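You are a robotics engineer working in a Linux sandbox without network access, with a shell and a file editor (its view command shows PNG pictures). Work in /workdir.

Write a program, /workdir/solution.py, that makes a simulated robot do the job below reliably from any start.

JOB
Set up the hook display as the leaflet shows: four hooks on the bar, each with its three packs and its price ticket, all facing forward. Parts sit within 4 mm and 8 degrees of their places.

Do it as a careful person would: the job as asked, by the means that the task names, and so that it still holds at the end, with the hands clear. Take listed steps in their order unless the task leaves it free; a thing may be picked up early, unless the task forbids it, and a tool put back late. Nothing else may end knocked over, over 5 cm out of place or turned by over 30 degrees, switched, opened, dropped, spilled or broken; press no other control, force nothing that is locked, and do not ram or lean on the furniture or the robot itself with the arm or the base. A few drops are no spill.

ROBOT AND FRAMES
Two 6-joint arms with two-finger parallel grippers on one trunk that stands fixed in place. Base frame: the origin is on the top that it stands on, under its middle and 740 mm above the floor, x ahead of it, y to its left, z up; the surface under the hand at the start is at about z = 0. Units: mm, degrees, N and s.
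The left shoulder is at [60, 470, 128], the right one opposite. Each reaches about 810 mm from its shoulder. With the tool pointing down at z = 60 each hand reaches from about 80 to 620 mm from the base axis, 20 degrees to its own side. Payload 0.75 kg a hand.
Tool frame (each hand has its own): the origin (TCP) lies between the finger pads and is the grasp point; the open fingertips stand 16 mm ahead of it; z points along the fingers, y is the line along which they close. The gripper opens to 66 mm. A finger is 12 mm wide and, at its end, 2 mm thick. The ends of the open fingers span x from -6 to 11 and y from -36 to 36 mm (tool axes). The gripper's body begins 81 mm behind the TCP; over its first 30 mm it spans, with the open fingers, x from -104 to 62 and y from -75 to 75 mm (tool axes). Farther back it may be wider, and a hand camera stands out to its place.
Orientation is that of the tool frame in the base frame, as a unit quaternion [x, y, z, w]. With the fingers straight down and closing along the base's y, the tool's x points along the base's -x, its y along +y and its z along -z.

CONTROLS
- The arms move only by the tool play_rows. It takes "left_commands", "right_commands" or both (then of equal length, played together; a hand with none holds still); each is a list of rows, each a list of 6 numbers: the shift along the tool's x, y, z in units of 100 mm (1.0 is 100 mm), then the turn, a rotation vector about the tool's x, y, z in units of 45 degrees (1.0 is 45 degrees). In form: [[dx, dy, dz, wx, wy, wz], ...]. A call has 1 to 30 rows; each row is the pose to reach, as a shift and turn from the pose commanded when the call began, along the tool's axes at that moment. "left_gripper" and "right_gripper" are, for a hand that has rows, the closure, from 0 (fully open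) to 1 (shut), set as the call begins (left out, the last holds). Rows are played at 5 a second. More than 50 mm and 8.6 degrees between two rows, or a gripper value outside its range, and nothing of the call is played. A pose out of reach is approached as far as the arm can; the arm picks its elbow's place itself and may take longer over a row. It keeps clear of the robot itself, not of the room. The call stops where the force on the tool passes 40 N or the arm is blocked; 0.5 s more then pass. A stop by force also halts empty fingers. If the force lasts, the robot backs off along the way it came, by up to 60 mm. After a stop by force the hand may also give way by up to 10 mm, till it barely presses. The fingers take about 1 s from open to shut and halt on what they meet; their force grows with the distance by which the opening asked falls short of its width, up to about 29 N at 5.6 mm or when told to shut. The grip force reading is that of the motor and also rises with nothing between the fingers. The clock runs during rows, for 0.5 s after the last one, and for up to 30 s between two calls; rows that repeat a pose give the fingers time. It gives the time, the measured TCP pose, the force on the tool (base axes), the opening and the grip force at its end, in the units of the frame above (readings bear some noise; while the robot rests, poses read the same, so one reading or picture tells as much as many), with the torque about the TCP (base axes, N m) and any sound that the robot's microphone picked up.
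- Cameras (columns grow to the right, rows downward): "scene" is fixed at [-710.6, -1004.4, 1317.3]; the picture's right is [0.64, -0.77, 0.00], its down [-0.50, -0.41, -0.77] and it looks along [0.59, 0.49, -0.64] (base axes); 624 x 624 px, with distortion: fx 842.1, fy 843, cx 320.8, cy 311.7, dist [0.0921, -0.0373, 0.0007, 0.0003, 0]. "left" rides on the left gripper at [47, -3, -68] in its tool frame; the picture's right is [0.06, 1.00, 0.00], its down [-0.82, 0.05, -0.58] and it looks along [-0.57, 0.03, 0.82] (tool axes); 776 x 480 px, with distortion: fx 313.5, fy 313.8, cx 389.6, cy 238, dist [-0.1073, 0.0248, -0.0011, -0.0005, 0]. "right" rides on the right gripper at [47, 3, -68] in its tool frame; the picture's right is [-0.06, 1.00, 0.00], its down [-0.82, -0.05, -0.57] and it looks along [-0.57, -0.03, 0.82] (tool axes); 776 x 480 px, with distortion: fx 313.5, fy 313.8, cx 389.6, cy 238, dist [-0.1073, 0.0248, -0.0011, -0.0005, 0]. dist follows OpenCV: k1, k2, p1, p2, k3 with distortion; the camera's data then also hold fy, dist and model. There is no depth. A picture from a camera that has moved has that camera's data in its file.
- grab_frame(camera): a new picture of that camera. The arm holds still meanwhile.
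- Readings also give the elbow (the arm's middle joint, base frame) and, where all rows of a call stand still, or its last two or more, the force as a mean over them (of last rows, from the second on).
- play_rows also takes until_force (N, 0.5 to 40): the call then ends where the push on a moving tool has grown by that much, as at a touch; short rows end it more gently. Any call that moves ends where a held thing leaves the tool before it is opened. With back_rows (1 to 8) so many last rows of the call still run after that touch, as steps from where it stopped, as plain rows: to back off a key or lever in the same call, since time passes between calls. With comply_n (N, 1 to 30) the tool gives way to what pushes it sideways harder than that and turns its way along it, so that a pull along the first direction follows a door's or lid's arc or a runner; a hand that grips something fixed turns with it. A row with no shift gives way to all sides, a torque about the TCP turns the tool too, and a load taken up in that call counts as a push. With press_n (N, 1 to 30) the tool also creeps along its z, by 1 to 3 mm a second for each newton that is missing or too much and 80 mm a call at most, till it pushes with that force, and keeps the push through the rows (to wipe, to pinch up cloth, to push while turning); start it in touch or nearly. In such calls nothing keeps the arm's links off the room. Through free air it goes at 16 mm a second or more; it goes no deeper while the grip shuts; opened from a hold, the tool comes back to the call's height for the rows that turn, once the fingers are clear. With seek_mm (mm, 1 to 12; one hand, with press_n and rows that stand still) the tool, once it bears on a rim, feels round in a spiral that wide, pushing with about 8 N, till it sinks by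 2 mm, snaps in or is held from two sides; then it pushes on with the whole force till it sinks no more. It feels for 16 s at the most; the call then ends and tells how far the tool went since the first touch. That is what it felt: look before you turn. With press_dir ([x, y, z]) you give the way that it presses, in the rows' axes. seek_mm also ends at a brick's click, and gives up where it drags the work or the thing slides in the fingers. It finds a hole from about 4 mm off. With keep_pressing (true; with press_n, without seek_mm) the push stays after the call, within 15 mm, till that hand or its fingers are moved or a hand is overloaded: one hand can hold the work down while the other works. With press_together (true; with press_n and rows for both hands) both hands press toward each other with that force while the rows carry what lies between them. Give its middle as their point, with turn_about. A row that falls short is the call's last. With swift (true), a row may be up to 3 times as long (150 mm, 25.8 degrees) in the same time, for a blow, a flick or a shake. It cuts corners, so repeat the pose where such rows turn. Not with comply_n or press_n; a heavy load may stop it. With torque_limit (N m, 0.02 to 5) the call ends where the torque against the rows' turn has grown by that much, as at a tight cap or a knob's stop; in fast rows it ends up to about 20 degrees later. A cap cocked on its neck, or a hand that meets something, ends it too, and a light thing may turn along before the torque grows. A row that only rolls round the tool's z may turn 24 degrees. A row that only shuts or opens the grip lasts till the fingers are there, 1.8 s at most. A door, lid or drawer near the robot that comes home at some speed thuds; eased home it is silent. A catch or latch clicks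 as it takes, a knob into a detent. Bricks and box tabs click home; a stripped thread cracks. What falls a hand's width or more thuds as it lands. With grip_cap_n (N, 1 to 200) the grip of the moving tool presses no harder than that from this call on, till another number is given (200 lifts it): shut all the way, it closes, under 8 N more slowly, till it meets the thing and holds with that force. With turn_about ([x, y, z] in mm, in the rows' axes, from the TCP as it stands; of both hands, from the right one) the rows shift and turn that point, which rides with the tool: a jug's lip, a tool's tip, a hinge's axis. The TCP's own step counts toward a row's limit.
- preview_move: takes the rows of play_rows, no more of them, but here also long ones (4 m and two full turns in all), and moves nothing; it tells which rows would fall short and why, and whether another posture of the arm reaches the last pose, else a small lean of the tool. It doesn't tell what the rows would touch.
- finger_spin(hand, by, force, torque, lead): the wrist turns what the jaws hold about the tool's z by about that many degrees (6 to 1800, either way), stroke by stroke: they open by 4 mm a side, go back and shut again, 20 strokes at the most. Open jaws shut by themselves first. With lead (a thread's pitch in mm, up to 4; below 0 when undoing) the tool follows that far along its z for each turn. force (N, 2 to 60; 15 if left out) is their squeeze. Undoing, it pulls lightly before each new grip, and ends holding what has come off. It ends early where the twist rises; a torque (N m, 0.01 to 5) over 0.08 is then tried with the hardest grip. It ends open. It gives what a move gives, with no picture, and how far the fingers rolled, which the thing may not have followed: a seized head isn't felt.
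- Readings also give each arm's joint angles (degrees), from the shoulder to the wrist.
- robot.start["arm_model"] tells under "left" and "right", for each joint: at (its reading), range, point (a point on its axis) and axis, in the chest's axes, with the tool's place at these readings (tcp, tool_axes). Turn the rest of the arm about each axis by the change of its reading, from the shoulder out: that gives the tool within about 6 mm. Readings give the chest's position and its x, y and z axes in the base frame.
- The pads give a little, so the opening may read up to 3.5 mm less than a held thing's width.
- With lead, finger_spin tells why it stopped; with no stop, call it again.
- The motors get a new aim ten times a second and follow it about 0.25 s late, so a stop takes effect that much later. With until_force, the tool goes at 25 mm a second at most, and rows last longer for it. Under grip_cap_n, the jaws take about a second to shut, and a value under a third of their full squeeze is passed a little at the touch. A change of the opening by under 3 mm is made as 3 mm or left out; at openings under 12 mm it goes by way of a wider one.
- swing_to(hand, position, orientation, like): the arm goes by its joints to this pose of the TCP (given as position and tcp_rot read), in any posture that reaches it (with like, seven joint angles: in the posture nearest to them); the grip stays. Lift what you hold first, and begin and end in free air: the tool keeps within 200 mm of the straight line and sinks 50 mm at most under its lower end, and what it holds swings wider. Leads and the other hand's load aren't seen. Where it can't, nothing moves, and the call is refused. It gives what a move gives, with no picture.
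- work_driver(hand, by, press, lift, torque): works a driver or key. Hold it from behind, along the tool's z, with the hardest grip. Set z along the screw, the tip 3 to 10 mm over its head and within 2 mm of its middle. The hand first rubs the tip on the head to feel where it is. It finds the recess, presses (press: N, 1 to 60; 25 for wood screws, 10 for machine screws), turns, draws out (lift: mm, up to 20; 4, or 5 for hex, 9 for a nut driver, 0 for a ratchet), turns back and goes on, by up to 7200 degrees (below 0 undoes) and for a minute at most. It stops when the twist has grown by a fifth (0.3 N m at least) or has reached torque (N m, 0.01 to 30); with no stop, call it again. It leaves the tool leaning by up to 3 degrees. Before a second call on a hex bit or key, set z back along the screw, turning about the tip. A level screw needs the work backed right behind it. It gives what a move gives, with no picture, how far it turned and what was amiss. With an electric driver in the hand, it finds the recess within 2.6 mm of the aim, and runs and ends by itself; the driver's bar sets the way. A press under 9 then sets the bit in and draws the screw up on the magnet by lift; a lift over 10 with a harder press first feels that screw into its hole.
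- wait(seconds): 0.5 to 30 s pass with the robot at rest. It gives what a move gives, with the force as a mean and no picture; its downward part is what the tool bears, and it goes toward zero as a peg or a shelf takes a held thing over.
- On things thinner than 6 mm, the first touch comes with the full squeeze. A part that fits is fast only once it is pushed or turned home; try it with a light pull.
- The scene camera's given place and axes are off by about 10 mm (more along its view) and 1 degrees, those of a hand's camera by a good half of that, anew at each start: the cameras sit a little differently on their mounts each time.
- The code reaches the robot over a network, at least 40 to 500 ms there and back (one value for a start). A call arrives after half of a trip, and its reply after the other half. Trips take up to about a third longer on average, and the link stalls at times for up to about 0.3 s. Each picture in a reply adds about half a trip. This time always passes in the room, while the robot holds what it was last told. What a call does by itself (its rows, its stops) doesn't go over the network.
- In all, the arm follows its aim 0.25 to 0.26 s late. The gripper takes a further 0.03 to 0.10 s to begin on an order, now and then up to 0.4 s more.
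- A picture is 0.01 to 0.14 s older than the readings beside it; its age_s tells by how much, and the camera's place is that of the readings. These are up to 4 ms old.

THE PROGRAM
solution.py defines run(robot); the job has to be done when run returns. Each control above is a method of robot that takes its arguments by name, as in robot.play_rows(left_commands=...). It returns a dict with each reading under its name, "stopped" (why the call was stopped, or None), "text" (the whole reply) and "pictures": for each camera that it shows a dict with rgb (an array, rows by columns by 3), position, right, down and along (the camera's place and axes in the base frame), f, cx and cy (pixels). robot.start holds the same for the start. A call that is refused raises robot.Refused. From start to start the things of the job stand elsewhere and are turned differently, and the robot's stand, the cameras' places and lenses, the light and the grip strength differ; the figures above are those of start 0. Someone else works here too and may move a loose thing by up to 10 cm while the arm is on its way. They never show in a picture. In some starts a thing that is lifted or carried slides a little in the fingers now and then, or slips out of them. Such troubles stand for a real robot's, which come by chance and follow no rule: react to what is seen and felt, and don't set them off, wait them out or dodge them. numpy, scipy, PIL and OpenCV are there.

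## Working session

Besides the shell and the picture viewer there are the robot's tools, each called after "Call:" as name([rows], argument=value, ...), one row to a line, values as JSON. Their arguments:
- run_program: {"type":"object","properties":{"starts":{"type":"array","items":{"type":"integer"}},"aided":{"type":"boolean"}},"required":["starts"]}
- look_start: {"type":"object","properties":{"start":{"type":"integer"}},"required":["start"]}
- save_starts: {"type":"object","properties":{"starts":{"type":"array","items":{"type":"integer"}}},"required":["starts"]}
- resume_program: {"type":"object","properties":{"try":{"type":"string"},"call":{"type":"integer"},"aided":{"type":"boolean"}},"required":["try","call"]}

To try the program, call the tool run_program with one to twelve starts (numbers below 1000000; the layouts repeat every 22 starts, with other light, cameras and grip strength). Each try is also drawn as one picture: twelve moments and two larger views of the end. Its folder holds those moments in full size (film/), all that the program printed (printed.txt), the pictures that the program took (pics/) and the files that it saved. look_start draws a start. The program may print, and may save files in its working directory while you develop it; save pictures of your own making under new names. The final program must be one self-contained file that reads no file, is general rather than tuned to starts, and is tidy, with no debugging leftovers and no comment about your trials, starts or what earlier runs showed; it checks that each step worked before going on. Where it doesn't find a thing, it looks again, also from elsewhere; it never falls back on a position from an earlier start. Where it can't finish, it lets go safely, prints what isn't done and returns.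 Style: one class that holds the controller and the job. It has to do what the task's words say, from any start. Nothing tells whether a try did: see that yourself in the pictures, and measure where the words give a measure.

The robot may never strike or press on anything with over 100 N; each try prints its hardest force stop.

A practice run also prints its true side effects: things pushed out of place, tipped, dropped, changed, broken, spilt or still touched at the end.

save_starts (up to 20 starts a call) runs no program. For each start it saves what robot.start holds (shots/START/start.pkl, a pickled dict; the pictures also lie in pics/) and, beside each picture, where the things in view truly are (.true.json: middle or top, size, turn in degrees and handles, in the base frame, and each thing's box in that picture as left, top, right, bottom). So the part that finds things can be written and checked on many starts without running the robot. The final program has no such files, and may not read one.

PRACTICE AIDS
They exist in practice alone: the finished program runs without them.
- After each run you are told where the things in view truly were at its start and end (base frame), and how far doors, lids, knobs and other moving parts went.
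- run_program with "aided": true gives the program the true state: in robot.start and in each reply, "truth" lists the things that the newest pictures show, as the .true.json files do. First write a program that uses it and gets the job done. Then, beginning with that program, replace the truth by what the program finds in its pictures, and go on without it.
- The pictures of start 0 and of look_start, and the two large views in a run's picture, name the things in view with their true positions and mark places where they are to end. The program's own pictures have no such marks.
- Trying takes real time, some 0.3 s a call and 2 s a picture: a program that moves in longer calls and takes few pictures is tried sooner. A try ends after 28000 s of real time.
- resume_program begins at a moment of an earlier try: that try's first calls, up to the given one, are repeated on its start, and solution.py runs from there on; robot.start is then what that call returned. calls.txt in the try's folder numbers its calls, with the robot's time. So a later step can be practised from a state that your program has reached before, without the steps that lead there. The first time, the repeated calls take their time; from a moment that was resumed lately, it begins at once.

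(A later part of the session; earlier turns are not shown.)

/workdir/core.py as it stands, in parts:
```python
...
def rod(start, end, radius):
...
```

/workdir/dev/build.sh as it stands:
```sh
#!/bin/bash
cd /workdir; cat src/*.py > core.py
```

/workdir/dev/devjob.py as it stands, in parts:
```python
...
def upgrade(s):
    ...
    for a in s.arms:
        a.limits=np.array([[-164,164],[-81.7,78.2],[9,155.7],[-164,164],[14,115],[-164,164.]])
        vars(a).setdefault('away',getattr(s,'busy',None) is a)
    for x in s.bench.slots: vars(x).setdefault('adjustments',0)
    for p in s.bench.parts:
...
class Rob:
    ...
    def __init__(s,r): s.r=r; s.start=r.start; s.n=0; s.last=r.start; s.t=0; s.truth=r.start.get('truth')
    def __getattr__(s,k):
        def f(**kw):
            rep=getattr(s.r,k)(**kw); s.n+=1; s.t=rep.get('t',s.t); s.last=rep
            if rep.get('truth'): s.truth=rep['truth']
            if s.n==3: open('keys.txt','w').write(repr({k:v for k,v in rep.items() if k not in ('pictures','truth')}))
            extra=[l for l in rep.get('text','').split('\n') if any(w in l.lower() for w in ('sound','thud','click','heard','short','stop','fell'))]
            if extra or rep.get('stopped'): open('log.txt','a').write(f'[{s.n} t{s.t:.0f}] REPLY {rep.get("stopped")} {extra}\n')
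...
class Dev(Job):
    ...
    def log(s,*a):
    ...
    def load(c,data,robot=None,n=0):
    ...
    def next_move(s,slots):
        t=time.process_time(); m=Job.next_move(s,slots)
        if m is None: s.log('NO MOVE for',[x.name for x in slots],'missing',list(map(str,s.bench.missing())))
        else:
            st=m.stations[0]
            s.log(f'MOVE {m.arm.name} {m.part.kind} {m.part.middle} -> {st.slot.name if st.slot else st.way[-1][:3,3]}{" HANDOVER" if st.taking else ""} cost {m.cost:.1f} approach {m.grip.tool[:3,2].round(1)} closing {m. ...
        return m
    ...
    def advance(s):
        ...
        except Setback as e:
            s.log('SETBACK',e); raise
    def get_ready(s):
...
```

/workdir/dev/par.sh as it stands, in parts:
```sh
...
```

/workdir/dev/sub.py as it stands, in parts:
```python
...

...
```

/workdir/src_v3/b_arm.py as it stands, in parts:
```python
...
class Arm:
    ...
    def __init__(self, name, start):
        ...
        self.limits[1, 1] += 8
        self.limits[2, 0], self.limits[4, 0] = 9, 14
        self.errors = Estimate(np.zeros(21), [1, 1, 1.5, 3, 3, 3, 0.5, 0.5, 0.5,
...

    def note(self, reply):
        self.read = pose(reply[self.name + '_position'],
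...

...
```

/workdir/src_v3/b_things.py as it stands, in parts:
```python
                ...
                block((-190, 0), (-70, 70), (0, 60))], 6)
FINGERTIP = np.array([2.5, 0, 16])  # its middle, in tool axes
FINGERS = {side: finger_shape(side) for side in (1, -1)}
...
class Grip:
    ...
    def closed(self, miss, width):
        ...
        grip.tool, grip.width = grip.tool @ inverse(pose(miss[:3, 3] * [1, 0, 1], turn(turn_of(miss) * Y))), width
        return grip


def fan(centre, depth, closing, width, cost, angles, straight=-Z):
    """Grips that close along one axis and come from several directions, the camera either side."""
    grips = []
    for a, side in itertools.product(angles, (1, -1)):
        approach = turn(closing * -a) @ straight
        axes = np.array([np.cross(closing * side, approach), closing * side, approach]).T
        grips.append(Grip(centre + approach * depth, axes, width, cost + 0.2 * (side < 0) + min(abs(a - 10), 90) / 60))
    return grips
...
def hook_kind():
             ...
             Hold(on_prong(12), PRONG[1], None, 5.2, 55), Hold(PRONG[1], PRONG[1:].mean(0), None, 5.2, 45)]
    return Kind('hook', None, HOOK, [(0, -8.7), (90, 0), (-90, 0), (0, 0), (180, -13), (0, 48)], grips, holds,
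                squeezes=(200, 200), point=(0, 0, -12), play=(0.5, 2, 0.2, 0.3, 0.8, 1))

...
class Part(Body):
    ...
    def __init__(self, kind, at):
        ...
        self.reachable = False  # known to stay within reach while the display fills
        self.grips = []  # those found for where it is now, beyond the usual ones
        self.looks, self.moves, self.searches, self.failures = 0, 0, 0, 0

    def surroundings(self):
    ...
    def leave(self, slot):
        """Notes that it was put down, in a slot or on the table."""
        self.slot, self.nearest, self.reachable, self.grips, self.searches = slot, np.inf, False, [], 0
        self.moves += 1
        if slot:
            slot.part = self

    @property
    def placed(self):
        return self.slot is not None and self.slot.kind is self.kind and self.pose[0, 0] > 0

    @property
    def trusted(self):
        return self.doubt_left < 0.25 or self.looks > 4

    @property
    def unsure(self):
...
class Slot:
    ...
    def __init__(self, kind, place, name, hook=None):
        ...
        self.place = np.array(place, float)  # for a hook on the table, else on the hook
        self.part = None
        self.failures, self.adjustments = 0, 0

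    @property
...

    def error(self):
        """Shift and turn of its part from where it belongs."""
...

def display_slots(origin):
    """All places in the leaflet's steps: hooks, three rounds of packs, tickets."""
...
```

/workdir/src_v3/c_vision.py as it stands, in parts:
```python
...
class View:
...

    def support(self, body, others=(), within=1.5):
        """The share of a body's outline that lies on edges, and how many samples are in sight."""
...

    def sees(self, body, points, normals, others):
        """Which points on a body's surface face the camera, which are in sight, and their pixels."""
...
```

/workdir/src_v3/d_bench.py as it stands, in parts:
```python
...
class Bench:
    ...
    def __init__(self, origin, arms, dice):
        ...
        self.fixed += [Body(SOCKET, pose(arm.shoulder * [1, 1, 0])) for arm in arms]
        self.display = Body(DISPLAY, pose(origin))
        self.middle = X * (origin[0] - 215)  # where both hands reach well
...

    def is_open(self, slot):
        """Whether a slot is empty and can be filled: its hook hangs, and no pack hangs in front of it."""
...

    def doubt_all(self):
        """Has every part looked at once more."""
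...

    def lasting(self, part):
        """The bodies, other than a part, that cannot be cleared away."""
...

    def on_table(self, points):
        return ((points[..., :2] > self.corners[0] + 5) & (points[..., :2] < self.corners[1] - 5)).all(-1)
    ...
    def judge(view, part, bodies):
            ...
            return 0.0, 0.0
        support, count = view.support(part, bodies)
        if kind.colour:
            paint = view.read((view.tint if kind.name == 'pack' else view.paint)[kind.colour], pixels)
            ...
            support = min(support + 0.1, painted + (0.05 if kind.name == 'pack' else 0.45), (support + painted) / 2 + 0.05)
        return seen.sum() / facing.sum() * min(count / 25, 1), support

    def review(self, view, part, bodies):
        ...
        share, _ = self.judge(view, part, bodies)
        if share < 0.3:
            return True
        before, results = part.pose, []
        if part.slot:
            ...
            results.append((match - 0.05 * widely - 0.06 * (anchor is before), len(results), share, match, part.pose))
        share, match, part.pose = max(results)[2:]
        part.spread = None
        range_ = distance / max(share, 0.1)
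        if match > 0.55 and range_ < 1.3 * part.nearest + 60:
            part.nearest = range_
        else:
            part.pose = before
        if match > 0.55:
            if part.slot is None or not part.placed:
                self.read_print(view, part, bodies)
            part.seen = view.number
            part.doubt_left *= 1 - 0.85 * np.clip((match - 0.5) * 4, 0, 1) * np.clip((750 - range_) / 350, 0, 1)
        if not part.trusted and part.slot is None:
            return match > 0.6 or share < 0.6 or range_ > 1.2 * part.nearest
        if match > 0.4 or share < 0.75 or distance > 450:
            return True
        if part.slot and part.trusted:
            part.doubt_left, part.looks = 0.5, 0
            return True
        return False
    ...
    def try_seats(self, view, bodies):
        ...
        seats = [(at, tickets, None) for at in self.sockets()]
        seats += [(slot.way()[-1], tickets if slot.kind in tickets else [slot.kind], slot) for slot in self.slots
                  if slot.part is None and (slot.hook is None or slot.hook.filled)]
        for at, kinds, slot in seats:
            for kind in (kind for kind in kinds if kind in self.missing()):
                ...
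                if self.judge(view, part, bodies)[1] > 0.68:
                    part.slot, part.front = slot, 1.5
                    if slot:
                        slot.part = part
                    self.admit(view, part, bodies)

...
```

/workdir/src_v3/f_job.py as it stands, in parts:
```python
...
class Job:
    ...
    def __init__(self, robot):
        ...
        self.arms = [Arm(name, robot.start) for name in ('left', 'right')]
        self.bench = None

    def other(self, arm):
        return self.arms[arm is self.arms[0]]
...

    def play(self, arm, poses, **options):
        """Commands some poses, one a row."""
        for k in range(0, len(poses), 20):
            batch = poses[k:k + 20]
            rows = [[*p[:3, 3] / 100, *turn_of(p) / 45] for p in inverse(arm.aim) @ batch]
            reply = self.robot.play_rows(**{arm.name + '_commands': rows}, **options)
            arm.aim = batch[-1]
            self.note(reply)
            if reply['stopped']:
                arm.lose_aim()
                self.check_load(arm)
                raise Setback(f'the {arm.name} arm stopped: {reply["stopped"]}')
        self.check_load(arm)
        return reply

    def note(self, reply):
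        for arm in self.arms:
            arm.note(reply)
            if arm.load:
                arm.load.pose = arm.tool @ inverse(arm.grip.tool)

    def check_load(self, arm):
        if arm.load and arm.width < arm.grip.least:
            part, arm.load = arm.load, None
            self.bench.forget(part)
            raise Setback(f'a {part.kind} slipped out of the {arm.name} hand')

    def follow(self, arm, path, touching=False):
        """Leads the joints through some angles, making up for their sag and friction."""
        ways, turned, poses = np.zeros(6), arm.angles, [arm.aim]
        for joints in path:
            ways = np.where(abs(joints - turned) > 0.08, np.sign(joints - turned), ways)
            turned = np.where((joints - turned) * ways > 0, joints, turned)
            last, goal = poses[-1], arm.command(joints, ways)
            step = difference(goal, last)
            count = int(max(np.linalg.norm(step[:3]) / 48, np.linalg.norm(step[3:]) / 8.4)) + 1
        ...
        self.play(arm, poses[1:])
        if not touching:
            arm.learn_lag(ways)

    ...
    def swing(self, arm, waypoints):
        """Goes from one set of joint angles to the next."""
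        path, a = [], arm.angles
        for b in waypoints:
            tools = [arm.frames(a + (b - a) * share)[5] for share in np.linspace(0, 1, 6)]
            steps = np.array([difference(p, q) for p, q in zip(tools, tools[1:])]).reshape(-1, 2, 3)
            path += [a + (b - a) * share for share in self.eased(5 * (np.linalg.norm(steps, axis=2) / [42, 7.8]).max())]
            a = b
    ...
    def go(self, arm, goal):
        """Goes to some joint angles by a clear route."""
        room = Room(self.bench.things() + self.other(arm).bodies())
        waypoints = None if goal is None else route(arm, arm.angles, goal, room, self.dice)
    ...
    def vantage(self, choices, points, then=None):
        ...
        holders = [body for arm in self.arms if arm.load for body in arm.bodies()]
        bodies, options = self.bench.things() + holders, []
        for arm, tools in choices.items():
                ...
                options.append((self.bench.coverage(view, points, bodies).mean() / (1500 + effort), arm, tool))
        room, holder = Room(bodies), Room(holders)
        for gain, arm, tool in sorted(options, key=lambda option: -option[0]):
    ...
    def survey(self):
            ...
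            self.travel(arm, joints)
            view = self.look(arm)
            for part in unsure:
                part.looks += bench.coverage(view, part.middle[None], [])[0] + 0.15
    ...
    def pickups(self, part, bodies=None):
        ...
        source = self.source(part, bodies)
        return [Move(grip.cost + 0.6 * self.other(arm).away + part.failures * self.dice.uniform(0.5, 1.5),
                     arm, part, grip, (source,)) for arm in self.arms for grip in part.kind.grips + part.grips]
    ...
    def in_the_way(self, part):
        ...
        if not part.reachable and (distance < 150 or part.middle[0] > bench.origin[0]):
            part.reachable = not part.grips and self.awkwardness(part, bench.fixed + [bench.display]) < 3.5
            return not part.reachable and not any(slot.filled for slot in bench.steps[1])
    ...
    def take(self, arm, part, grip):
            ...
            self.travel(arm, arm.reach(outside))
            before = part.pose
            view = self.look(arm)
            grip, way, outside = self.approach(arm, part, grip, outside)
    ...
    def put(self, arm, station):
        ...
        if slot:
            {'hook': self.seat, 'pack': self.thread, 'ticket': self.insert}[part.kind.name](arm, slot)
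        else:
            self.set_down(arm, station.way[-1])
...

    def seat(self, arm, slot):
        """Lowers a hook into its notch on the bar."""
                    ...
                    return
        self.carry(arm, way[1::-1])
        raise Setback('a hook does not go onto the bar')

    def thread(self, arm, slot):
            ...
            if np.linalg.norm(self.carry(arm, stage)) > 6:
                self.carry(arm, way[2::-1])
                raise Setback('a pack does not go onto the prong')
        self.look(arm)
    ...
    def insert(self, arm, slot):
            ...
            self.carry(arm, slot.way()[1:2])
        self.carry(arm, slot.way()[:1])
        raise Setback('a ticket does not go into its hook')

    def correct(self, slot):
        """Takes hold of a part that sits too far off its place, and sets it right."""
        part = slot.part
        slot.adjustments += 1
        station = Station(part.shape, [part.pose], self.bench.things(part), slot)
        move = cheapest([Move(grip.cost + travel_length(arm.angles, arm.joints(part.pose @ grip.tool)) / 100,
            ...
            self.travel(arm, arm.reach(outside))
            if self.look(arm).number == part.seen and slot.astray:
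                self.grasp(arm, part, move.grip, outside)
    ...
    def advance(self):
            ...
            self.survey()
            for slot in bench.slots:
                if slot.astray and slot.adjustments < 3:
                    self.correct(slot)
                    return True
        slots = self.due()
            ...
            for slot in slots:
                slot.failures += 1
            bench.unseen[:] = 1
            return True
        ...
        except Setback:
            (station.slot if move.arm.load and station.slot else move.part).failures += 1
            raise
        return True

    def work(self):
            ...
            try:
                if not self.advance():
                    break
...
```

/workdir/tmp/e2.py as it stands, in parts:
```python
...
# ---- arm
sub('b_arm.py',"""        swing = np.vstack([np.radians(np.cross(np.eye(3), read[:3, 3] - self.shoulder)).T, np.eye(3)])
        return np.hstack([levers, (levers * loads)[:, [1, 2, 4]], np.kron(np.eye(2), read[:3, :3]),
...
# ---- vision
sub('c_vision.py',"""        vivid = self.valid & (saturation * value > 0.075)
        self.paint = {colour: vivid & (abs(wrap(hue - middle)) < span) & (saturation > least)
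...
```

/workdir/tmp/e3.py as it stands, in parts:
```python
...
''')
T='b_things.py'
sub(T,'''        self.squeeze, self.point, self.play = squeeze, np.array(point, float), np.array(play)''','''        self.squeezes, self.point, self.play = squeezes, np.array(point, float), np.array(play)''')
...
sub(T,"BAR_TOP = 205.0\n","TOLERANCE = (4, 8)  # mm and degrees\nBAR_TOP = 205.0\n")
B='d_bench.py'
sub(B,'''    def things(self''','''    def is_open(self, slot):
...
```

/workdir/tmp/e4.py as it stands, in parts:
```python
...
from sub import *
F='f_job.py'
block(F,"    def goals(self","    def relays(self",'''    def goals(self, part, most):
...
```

View /workdir/tmp/m.png

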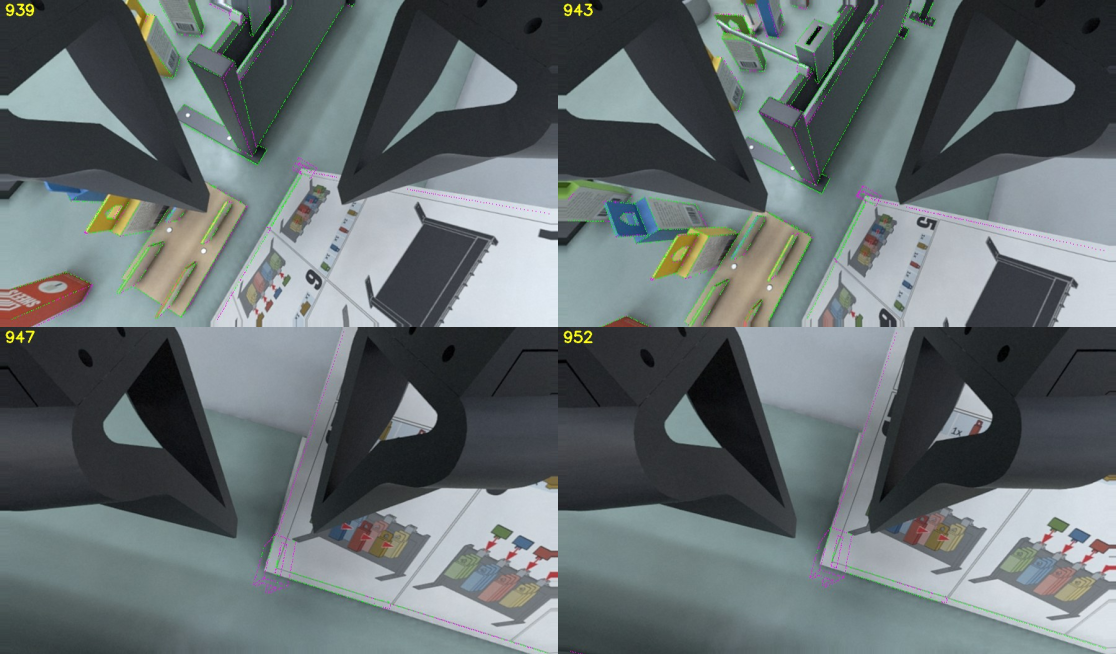

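```bash
cd /workdir && cat > tmp/e.py <<'EOF'
import sys; sys.path.insert(0,'dev')
from sub import *
# ---- things
sub('b_things.py',"""FINGERTIP = np""","""SELF_GUARD = Shape([rod((0, 0, 0), (0, 0, 90), 118)], 6)  # where the robot does not let its own hand go
NEIGHBOURS = Shape([block((-420, 300), y, (0, z)) for y, z in (((655, 700), 45), ((695, 1100), 130),
                                                               ((-800, -655), 30), ((-1100, -800), 300))], 25)
FINGERTIP = np""")
sub('b_things.py',"(180, -13), (0, 48)], grips, holds,\n                squeezes","(180, -13), (0, 48), (0, 90)], grips, holds,\n                squeezes")
sub('b_things.py',"""        self.grips = []  # those found for where it is now, beyond the usual ones
""","""        self.grips = []  # those found for where it is now, beyond the usual ones
        self.snags = []  # grips that failed there
""")
sub('b_things.py',"""        self.slot, self.nearest, self.reachable, self.grips, self.searches = slot, np.inf, False, [], 0
""","""        self.slot, self.nearest, self.reachable = slot, np.inf, False
        self.grips, self.snags, self.searches = [], [], 0
""")
sub('b_things.py',"""        if slot:
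            slot.part = self
""","""        if slot:
            slot.part = self
            slot.sightings.clear()

    def question(self):
        \"\"\"Has it looked at again before it is believed.\"\"\"
        self.doubt_left, self.looks = 0.5, 0

    def misgiving(self, grip):
        \"\"\"What a grip costs for being like those that failed.\"\"\"
        return sum(3 * max((np.sum(grip.tool[:3, :3] * snag.tool[:3, :3]) - 1) / 2, 0) ** 8 for snag in self.snags)
""")
sub('b_things.py',"""        self.part = None
        self.failures""","""        self.part = None
        self.sightings = collections.deque(maxlen=5)  # the part's error in the latest good pictures
        self.failures""")
block('b_things.py',"    def error(self):","def display_slots",'''    def sight(self):
        """Shift and turn of its part from where it belongs, as it was last seen."""
        return difference(self.part.pose, self.nominal, self.kind.shape.middle)

    def error(self):
        """The same, as the latest pictures agree on it."""
        return np.median(self.sightings or [self.sight()], axis=0)

    @property
    def done(self):
        return self.filled and (np.linalg.norm(self.error().reshape(2, 3), axis=1) < TOLERANCE).all()

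    def astray(self, covered):
        """Whether its part should be set right. Until it is covered by what comes after it, that
        is so when it is near the limits; a hook has to leave most of the tolerance to its packs."""
        error = self.error()
        if self.kind is HOOKS:
            return error[2] > 1 or not covered and abs(error[1]) > 1.1
        if self.kind.name == 'pack':
            return abs(error[0]) > (2.7 if covered else 1.7) or abs(error[5]) > TOLERANCE[1] - 1
        return error[2] > 3 or np.linalg.norm(error[3:]) > TOLERANCE[1] - 0.5


''')
sub('b_things.py','''        return grip


def fan''','''        return grip

    def slid(self, width):
        """The grip once the part has slid so far that the fingers hold a narrower piece of it."""
        grip = copy.copy(self)
        grip.width, grip.least, grip.cost = width, max(width - 3, 0.3 * width), FIRM
        return grip


def fan''')
sub('b_arm.py',"self.limits[4, 0] = 9, 14","self.limits[4, 0] = 15, 14")
# ---- vision
block('c_vision.py',"    def support(self, body","    def sees(",'''    def agreement(self, body, others):
        """The samples in sight on a body's outline, and how surely (0 to 1) each lies on an edge."""
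        points, pixels, normals = self.rim(body, others)
        if not len(pixels):
            return points, np.zeros(0)
        offset, strength = self.search(pixels, normals, 2.0)
        return points, (abs(offset) < 1.5) * np.minimum(strength / 0.5, 1)

    def support(self, body, others=()):
        """The share of a body's outline that lies on edges, and how many samples are in sight."""
        found = self.agreement(body, others)[1]
        return found.sum() / max(len(found), 1), len(found)

''')
# ---- bench
sub('d_bench.py',"""        self.display = Body""","""        self.bounds = [Body(NEIGHBOURS, pose(origin))] + [Body(SELF_GUARD, body.pose) for body in self.fixed[-2:]]
        self.display = Body""")
block('d_bench.py',"    def is_open(","    def doubt_all",'''    def covered(self, slot):
        """Whether a part hangs on a slot's hook, or a pack in front of its pack."""
        return any(other.filled and (other.hook is slot or other.hook and other.kind is slot.kind
                                     and other.place[0] < slot.place[0]) for other in self.slots)

    def is_open(self, slot):
        """Whether a slot is empty and can be filled."""
        return not slot.filled and (slot.hook is None or slot.hook.filled and not self.covered(slot))

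    def astray(self):
        """The slots whose parts should be set right, first those that make room for the others."""
        slots = [slot for slot in self.slots if slot.filled and slot.adjustments < 3 and slot.astray(self.covered(slot))]
        return sorted(slots, key=lambda slot: np.sign(slot.error()[0]) * slot.nominal[0, 3])

''')
block('d_bench.py',"    def lasting(","    def on_table",'''    def obstacles(self, *without):
        """The same, and the spaces that a hand has to stay out of."""
        return self.things(*without) + self.bounds

    def lasting(self, part):
        """The obstacles, other than a part, that cannot be cleared away."""
        return [body for body in self.obstacles(part) if body not in self.parts or body.slot or body.kind.name == 'ticket']

''')
sub('d_bench.py',"""        support, count = view.support(part, bodies)
        if kind.colour:""","""        points, found = view.agreement(part, bodies)
        support = found.sum() / max(len(found), 1)
        if kind.colour:""")
sub('d_bench.py',"""        return seen.sum() / facing.sum() * min(count / 25, 1), support""","""        else:
            head = found[apply(inverse(part.pose), points)[:, 0] > -PLATE - 1]
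            support = min(support, (head.sum() + 3) / (len(head) + 3) + 0.15)
        return seen.sum() / facing.sum() * min(len(found) / 25, 1), support""")
sub('d_bench.py',"""        if share < 0.3:
            return True
        before, results""","""        if share < (0.08 if distance < 220 and part.nearest == np.inf else 0.3):
            return True
        before, results""")
sub('d_bench.py',"""        range_ = distance / max(share, 0.1)
""","""        range_ = distance / max(share, 0.1)
        if part.placed and view.located and match > 0.55 and range_ < 550:
            part.slot.sightings.append(part.slot.sight())
""")
sub('d_bench.py',"""            part.doubt_left, part.looks = 0.5, 0
            return True""","""            part.question()
            return True""")
block('d_bench.py',"        seats += [(slot.way()[-1]","        for at, kinds, slot in seats",'''        for slot in self.slots:
            if slot.part is None and (slot.hook is None or slot.hook.filled):
                seats += [(shifted(slot.rest(), X * by), tickets if slot.kind in tickets else [slot.kind], slot)
                          for by in ((0, -7, 7, -14) if slot.kind.name == 'pack' else (0,))]
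''')
sub('d_bench.py',"""                    part.slot, part.front = slot, 1.5
                    if slot:
                        slot.part = part
""","""                    part.front = 1.5
                    if slot:
                        part.leave(slot)
""")
# ---- job
f='f_job.py'
sub(f,"""        self.bench = None
""","""        self.bench = None
        self.knocks = 0  # moves that were stopped by force
""")
block(f,"    def play(self","    def note(",'''    def play(self, arm, poses, **options):
        """Commands some poses, one a row."""
        for k in range(0, len(poses), 20):
            batch = poses[k:k + 20]
            rows = [[*p[:3, 3] / 100, *turn_of(p) / 45] for p in inverse(arm.aim) @ batch]
            try:
                reply = self.robot.play_rows(**{arm.name + '_commands': rows}, **options)
            except self.robot.Refused as refusal:
                raise Setback(f'a move of the {arm.name} arm was refused') from refusal
            arm.aim, stop = batch[-1], reply['stopped']
            self.note(reply)
            if stop or 'out of reach' in reply['text']:
                for each in self.arms if stop else [arm]:
                    each.lose_aim()
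                self.knocks += bool(stop) and 'left the tool' not in stop
                self.check_load(arm)
                raise Setback(f'the {arm.name} arm {"was stopped" if stop else "fell short"}')
        self.check_load(arm)

''')
block(f,"    def check_load(","    def follow(",'''    def check_load(self, arm):
        """Notices when the load has slipped out of the fingers, or nearly so."""
        part = arm.load
        if part and arm.width < arm.grip.least:
            self.note(self.robot.wait(seconds=1.5))
            if arm.width > 0.6:
                arm.grip = arm.grip.slid(arm.width)
                self.look(arm)
                raise Setback(f'a {part.kind} slid in the {arm.name} hand')
            arm.load = None
            self.bench.forget(part)
            raise Setback(f'a {part.kind} slipped out of the {arm.name} hand')

''')
sub(f,"""        if not touching:
            arm.learn_lag(ways)""","""        if np.linalg.norm(difference(arm.frames(path[-1])[5], arm.read)) > 25:
            arm.lose_aim()
            raise Setback(f'the {arm.name} arm is not where it was sent')
        if not touching:
            arm.learn_lag(ways)""")
sub(f,'''        """Goes from one set of joint angles to the next."""
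        path, a = [], arm.angles
''','''        """Goes from one set of joint angles to the next; at half the pace once it has knocked into something."""
        path, a, pace = [], arm.angles, np.array([42, 7.8]) / (2 if self.knocks else 1)
''')
sub(f,"axis=2) / [42, 7.8]).max()","axis=2) / pace).max()")
s=open('src/'+f).read()
s=s.replace('bench.things(','bench.obstacles(').replace("bodies, options = self.bench.obstacles() + holders, []","bodies, options = self.bench.things() + holders, []").replace("room, holder = Room(bodies), Room(holders)","room, holder = Room(self.bench.obstacles()), Room(holders)")
open('src/'+f,'w').write(s)
sub(f,"bench.fixed + [bench.display]) < 3.5","bench.fixed + bench.bounds + [bench.display]) < 3.5")
sub(f,"part.failures * self.dice.uniform(0.5, 1.5),","part.failures + part.misgiving(grip),")
sub(f,"""            before = part.pose
            view = self.look(arm)""","""            before, part.nearest = part.pose, np.inf
            view = self.look(arm)""")
sub(f,"""            self.look(arm)
            raise Setback(f'the fingers missed""","""            part.question()
            self.look(arm)
            raise Setback(f'the fingers missed""")
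sub(f,"""            {'hook': self.seat, 'pack': self.thread, 'ticket': self.insert}[part.kind.name](arm, slot)
""","""            self.mount(arm, slot)
""")
sub(f,'''    def seat(self, arm, slot):''','''    def mount(self, arm, slot):
        """Fits the load into a slot, or else backs out along the way it came."""
        part = arm.load
        try:
            {'hook': self.seat, 'pack': self.thread, 'ticket': self.insert}[part.kind.name](arm, slot)
        except Setback:
            if arm.load:
                way = slot.way()
                far = np.linalg.norm(np.array(way + [part.pose])[:, :3, 3] - way[-1][:3, 3], axis=1)
                self.carry(arm, way[max(np.sum(far > far[-1]) - 1, 0)::-1])
            raise

    def seat(self, arm, slot):''')
sub(f,"        self.carry(arm, way[1::-1])\n","")
sub(f,"                self.carry(arm, way[2::-1])\n","")
sub(f,"        self.carry(arm, slot.way()[:1])\n","")
sub(f,'''        """Takes hold of a part that sits too far off its place, and sets it right."""
        part = slot.part
        slot.adjustments += 1
        station = Station(part.shape, [part.pose], self.bench.obstacles(part), slot)''','''        """Takes hold of a part that sits too far off its place, and sets it right. Packs on the
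        same prong give way to the fingers."""
        part = slot.part
        slot.adjustments += 1
        mates = [other for other in self.bench.parts if other.placed and other.kind is part.kind and slot.hook]
        station = Station(part.shape, [part.pose], self.bench.obstacles(part, *mates), slot)''')
sub(f,"""            if self.look(arm).number == part.seen and slot.astray:""","""            part.nearest = np.inf
            self.look(arm)
            if slot.filled and slot.astray(self.bench.covered(slot)):""")
sub(f,"""            for slot in bench.slots:
                if slot.astray and slot.adjustments < 3:
                    self.correct(slot)
                    return True""","""            for slot in bench.astray():
                self.correct(slot)
                return True""")
sub(f,"""                slot.failures += 1
            bench.unseen""","""                slot.failures += 2
            bench.unseen""")
sub(f,"""            (station.slot if move.arm.load and station.slot else move.part).failures += 1
""","""            (station.slot if move.arm.load and station.slot else move.part).failures += 1
            move.part.snags.append(move.grip)
""")
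sub(f,"""                if not self.advance():""","""                if self.knocks > 3 or not self.advance():""")
# ---- dev
d='dev/devjob.py'
sub(d,"""    def __getattr__(s,k):
        def f(**kw):
""","""    def __getattr__(s,k):
        if k=='Refused': return s.r.Refused
        def f(**kw):
            if s.n>CAP['calls'] or time.time()-T_START>CAP['real']: raise SystemError('dev cap')
""")
sub(d,"G={}\n","G={}; CAP=dict(calls=1400,real=4200); T_START=time.time()\n")
sub(d,"if any(w in l.lower() for w in ('sound','thud','click','heard','short','stop','fell'))]","if any(w in l.lower() for w in ('sound','thud','click','heard','short','stop','fell')) and 'stops so far' not in l]")
sub(d,"[9,155.7]","[15,155.7]")
sub(d,"vars(x).setdefault('adjustments',0)","vars(x).setdefault('adjustments',0); vars(x).setdefault('sightings',collections.deque(maxlen=5))\n    vars(s).setdefault('knocks',0); s.bench.bounds=Bench(s.bench.origin,s.arms,s.dice).bounds")
EOF
python tmp/e.py && dev/build.sh && python -c "import core" && grep -h "w=\|took" runs/024_start10/log.txt | grep -o "w[= ][0-9.]*$" | sort | uniq -c | sort -k2 | head -3; python - <<'EOF'
import sys; sys.path.insert(0,'/workdir/dev')
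from devjob import *
from replay import *
for f in looks('024_start11'):
    if 276<int(f[-8:-4])<282 or 1243<int(f[-8:-4])<1248:
        s=Dev.load(getlook(f)[2]); print(f,[a.width for a in s.arms])
EOF
```

```text
      1 w 1.1
      6 w 1.9
      1 w 16.0
runs/024_start11/st/look0278.pkl [38.1, 0.0]
runs/024_start11/st/look0280.pkl [38.1, 0.0]
runs/024_start11/st/look1245.pkl [0.0, 66.0]
runs/024_start11/st/look1247.pkl [0.0, 66.0]
```

```bash
cd /workdir && cat > tmp/e.py <<'EOF'
import sys; sys.path.insert(0,'dev')
from sub import *
sub('f_job.py',"""            self.bench.forget(part)
            raise Setback(f'a {part.kind} slipped""","""            self.bench.forget(part)
            self.set_fingers(arm, arm.grip.opening)
            raise Setback(f'a {part.kind} slipped""")
sub('d_bench.py',"""        if part.placed and view.located and match > 0.55 and range_ < 550:
            part.slot.sightings.append(part.slot.sight())
""","")
sub('d_bench.py',"""np.clip((750 - range_) / 350, 0, 1)
""","""np.clip((750 - range_) / 350, 0, 1)
            if part.placed and view.located and range_ < 550:
                part.slot.record(found)
""")
sub('d_bench.py',"""        share, match, part.pose = max(results)[2:]
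        part.spread = None
        range_ = distance / max(share, 0.1)
        if match > 0.55 and range_ < 1.3 * part.nearest + 60:
            part.nearest = range_
        else:
            part.pose = before
        if match > 0.55:
""","""        share, match, found = max(results)[2:]
        part.pose, part.spread = before, None
        range_ = distance / max(share, 0.1)
        if match > 0.55:
            if range_ < 1.3 * part.nearest + 60:
                part.pose, part.nearest = found, range_
""")
block('b_things.py',"    def sight(self):","    @property\n    def done",'''    def record(self, at):
        """Notes a pose in which its part was seen. One unlike those before calls for more looks."""
        self.sightings.append(at)
        if np.linalg.norm((difference(at, self.nominal, self.kind.shape.middle) - self.error())[:3]) > 3.5:
            self.part.question()

    def error(self):
        """Shift and turn of its part from where it belongs, as the latest pictures agree on it."""
        return np.median([difference(at, self.nominal, self.kind.shape.middle)
                          for at in self.sightings or [self.part.pose]], axis=0)

''')
sub('b_things.py',"# the part's error in the latest good pictures","# the part's poses in the latest good pictures")
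EOF
python tmp/e.py && dev/build.sh && sed -n 30,60p dev/replay.py
```

```text
    for f in looks(run):
        n=int(f[-8:-4])
        if not a<=n<=b: continue
        name,pic,st,tr=getlook(f); s=Dev.load(st,None,n)
        if s.bench is None: last=(name,pic); continue
        if j is None:
            j=s; j.robot=Fake(); j.f=sys.stdout if verbose else open(os.devnull,'w'); j.t0=time.time()
            if a==0: j.bench=Bench(j.bench.origin,j.arms,j.dice)
        for x,y in zip(j.arms,s.arms): x.read,x.width=y.read,y.width
        j.robot.pic=pic; j.robot.n=n; j.robot.last={'pictures':{name:pic}}; k+=1
        arm=j.arms[name=='right']
        if ov or verbose:
            j.photograph=lambda arm:Job.photograph(j,arm); os.chdir('tmp'); os.makedirs('ov',exist_ok=True); j.look(arm); os.chdir('..')
        else: j.photograph=lambda arm:Job.photograph(j,arm); Job.look(j,arm)
        if done is None and not j.bench.missing() and not any(p.unsure for p in j.bench.parts): done=k
    print(run,'looks',k,'done after',done,'cpu %.0f'%(time.process_time()-t0),'missing',list(map(str,j.bench.missing())))
    return j
if __name__=='__main__':
    A=[x for x in sys.argv[1:] if x[0]!='-']
    j=replay(A[0],*map(int,A[1:]),verbose='-v' in sys.argv)
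    compare(j.bench,alltruth(A[0]),'-a' in sys.argv)
    print('  ',[(n,b.pose[:2,3]-j.bench.origin[:2],round(bearing(b.pose[:3,0]),1).item(),j.bench.leeway[n][:2]) for n,b in j.bench.fixtures.items()])
```

```bash
cd /workdir && (timeout 500 python dev/replay.py 024_start11 353 400 -v 2>&1 | grep -E "\+|- h|looks" | cut -c1-140 | head; timeout 300 python dev/replay.py 024_start11 930 941 -v 2>&1 | grep -E "\+|- h|looks" | cut -c1-140 | head ) & (for L in 3 9 14 18; do timeout 200 python dev/replay.py 011_start$L 2>&1 | grep -v "'rail'" | cut -c1-170; done); wait
```

```text
Traceback (most recent call last):
  File "/workdir/dev/replay.py", line 49, in <module>
    j=replay(A[0],*map(int,A[1:]),verbose='-v' in sys.argv)
  File "/workdir/dev/replay.py", line 45, in replay
    print(run,'looks',k,'done after',done,'cpu %.0f'%(time.process_time()-t0),'missing',list(map(str,j.bench.missing())))
                                                                                                     ^^^^^^^
AttributeError: 'NoneType' object has no attribute 'bench'
Traceback (most recent call last):
  File "/workdir/dev/replay.py", line 49, in <module>
    j=replay(A[0],*map(int,A[1:]),verbose='-v' in sys.argv)
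  File "/workdir/dev/replay.py", line 45, in replay
    print(run,'looks',k,'done after',done,'cpu %.0f'%(time.process_time()-t0),'missing',list(map(str,j.bench.missing())))
                                                                                                     ^^^^^^^
AttributeError: 'NoneType' object has no attribute 'bench'
     + hook [157.9  24.   59.1] rest=6 yaw=19
     + green pack [216.1 -59.8  52.1] rest=0 yaw=-65
024_start11 looks 19 done after 4 cpu 20 missing []
     + hook [154.6  26.   54.6] rest=6 yaw=-37
024_start11 looks 5 done after None cpu 20 missing ['hook']
011_start14 looks 30 done after 24 cpu 62 missing []
   hook [251.2 444.2  16.6] rest 0 front 0.0 near 362 doubt 0.00 | display hook [ 1.4 -2.1 -6.4] 1 0
   hook [436.7 354.4  49.2] rest 5 front 0.0 near 270 doubt 0.00 | display hook [ 0.9  3.2 -0.8] -1 48
011_start18 looks 27 done after 20 cpu 59 missing []
   hook [625.  -80.7  16.8] rest 0 front 0.0 near 586 doubt 0.01 | display hook [ 3.8  0.7 -6.2] 5 0
   hook [294.4 -56.7  12.8] rest 4 front 0.0 near 384 doubt 0.08 | display hook [-0.8 -1.2 -0.2] 179 167
```

```bash
cd /workdir && cat > tmp/e.py <<'EOF'
import sys; sys.path.insert(0,'dev')
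from sub import *
d='dev/devjob.py'
sub(d,"""        if m is None: s.log('NO MOVE for',[x.name for x in slots],'missing',list(map(str,s.bench.missing())))
""","""        if m is None:
            s.log('NO MOVE for',[x.name for x in slots],'missing',list(map(str,s.bench.missing()))); COUNT['nomove']+=1
            if COUNT['nomove']>1: raise SystemError('dev cap')
""")
sub(d,"""            s.log('SETBACK',e); raise""","""            s.log('SETBACK',e); COUNT[str(e)]+=1
            if COUNT[str(e)]>4 or sum(COUNT.values())>12: raise SystemError('dev cap')
            raise""")
sub(d,"G={};","G={}; COUNT=collections.Counter();")
EOF
python tmp/e.py && dev/build.sh && cat > dev/stub.py <<'EOF'
import sys; sys.path.insert(0,'/workdir/dev')
from devjob import *
def run(robot):
    j=Dev(robot); core.print=lambda *a: j.log(*a) if str(a[0]).startswith('Setback') else print(str(a[0])[:100])
    try: j.run()
    except Exception as e:
        j.log(traceback.format_exc()); print('crash',e)
EOF
cp dev/stub.py solution.py && timeout 570 dev/par.sh dev/dry.py 0 7 10 5 | grep -v "^Setback"
```

```text
0 moves 29 rows 4652 looks 179 cpu 44 undone [] parts 20
7 moves 30 rows 4944 looks 185 cpu 86 undone [] parts 20
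10 moves 29 rows 4710 looks 179 cpu 78 undone [] parts 20
5 moves 29 rows 4724 looks 180 cpu 42 undone [] parts 20
```

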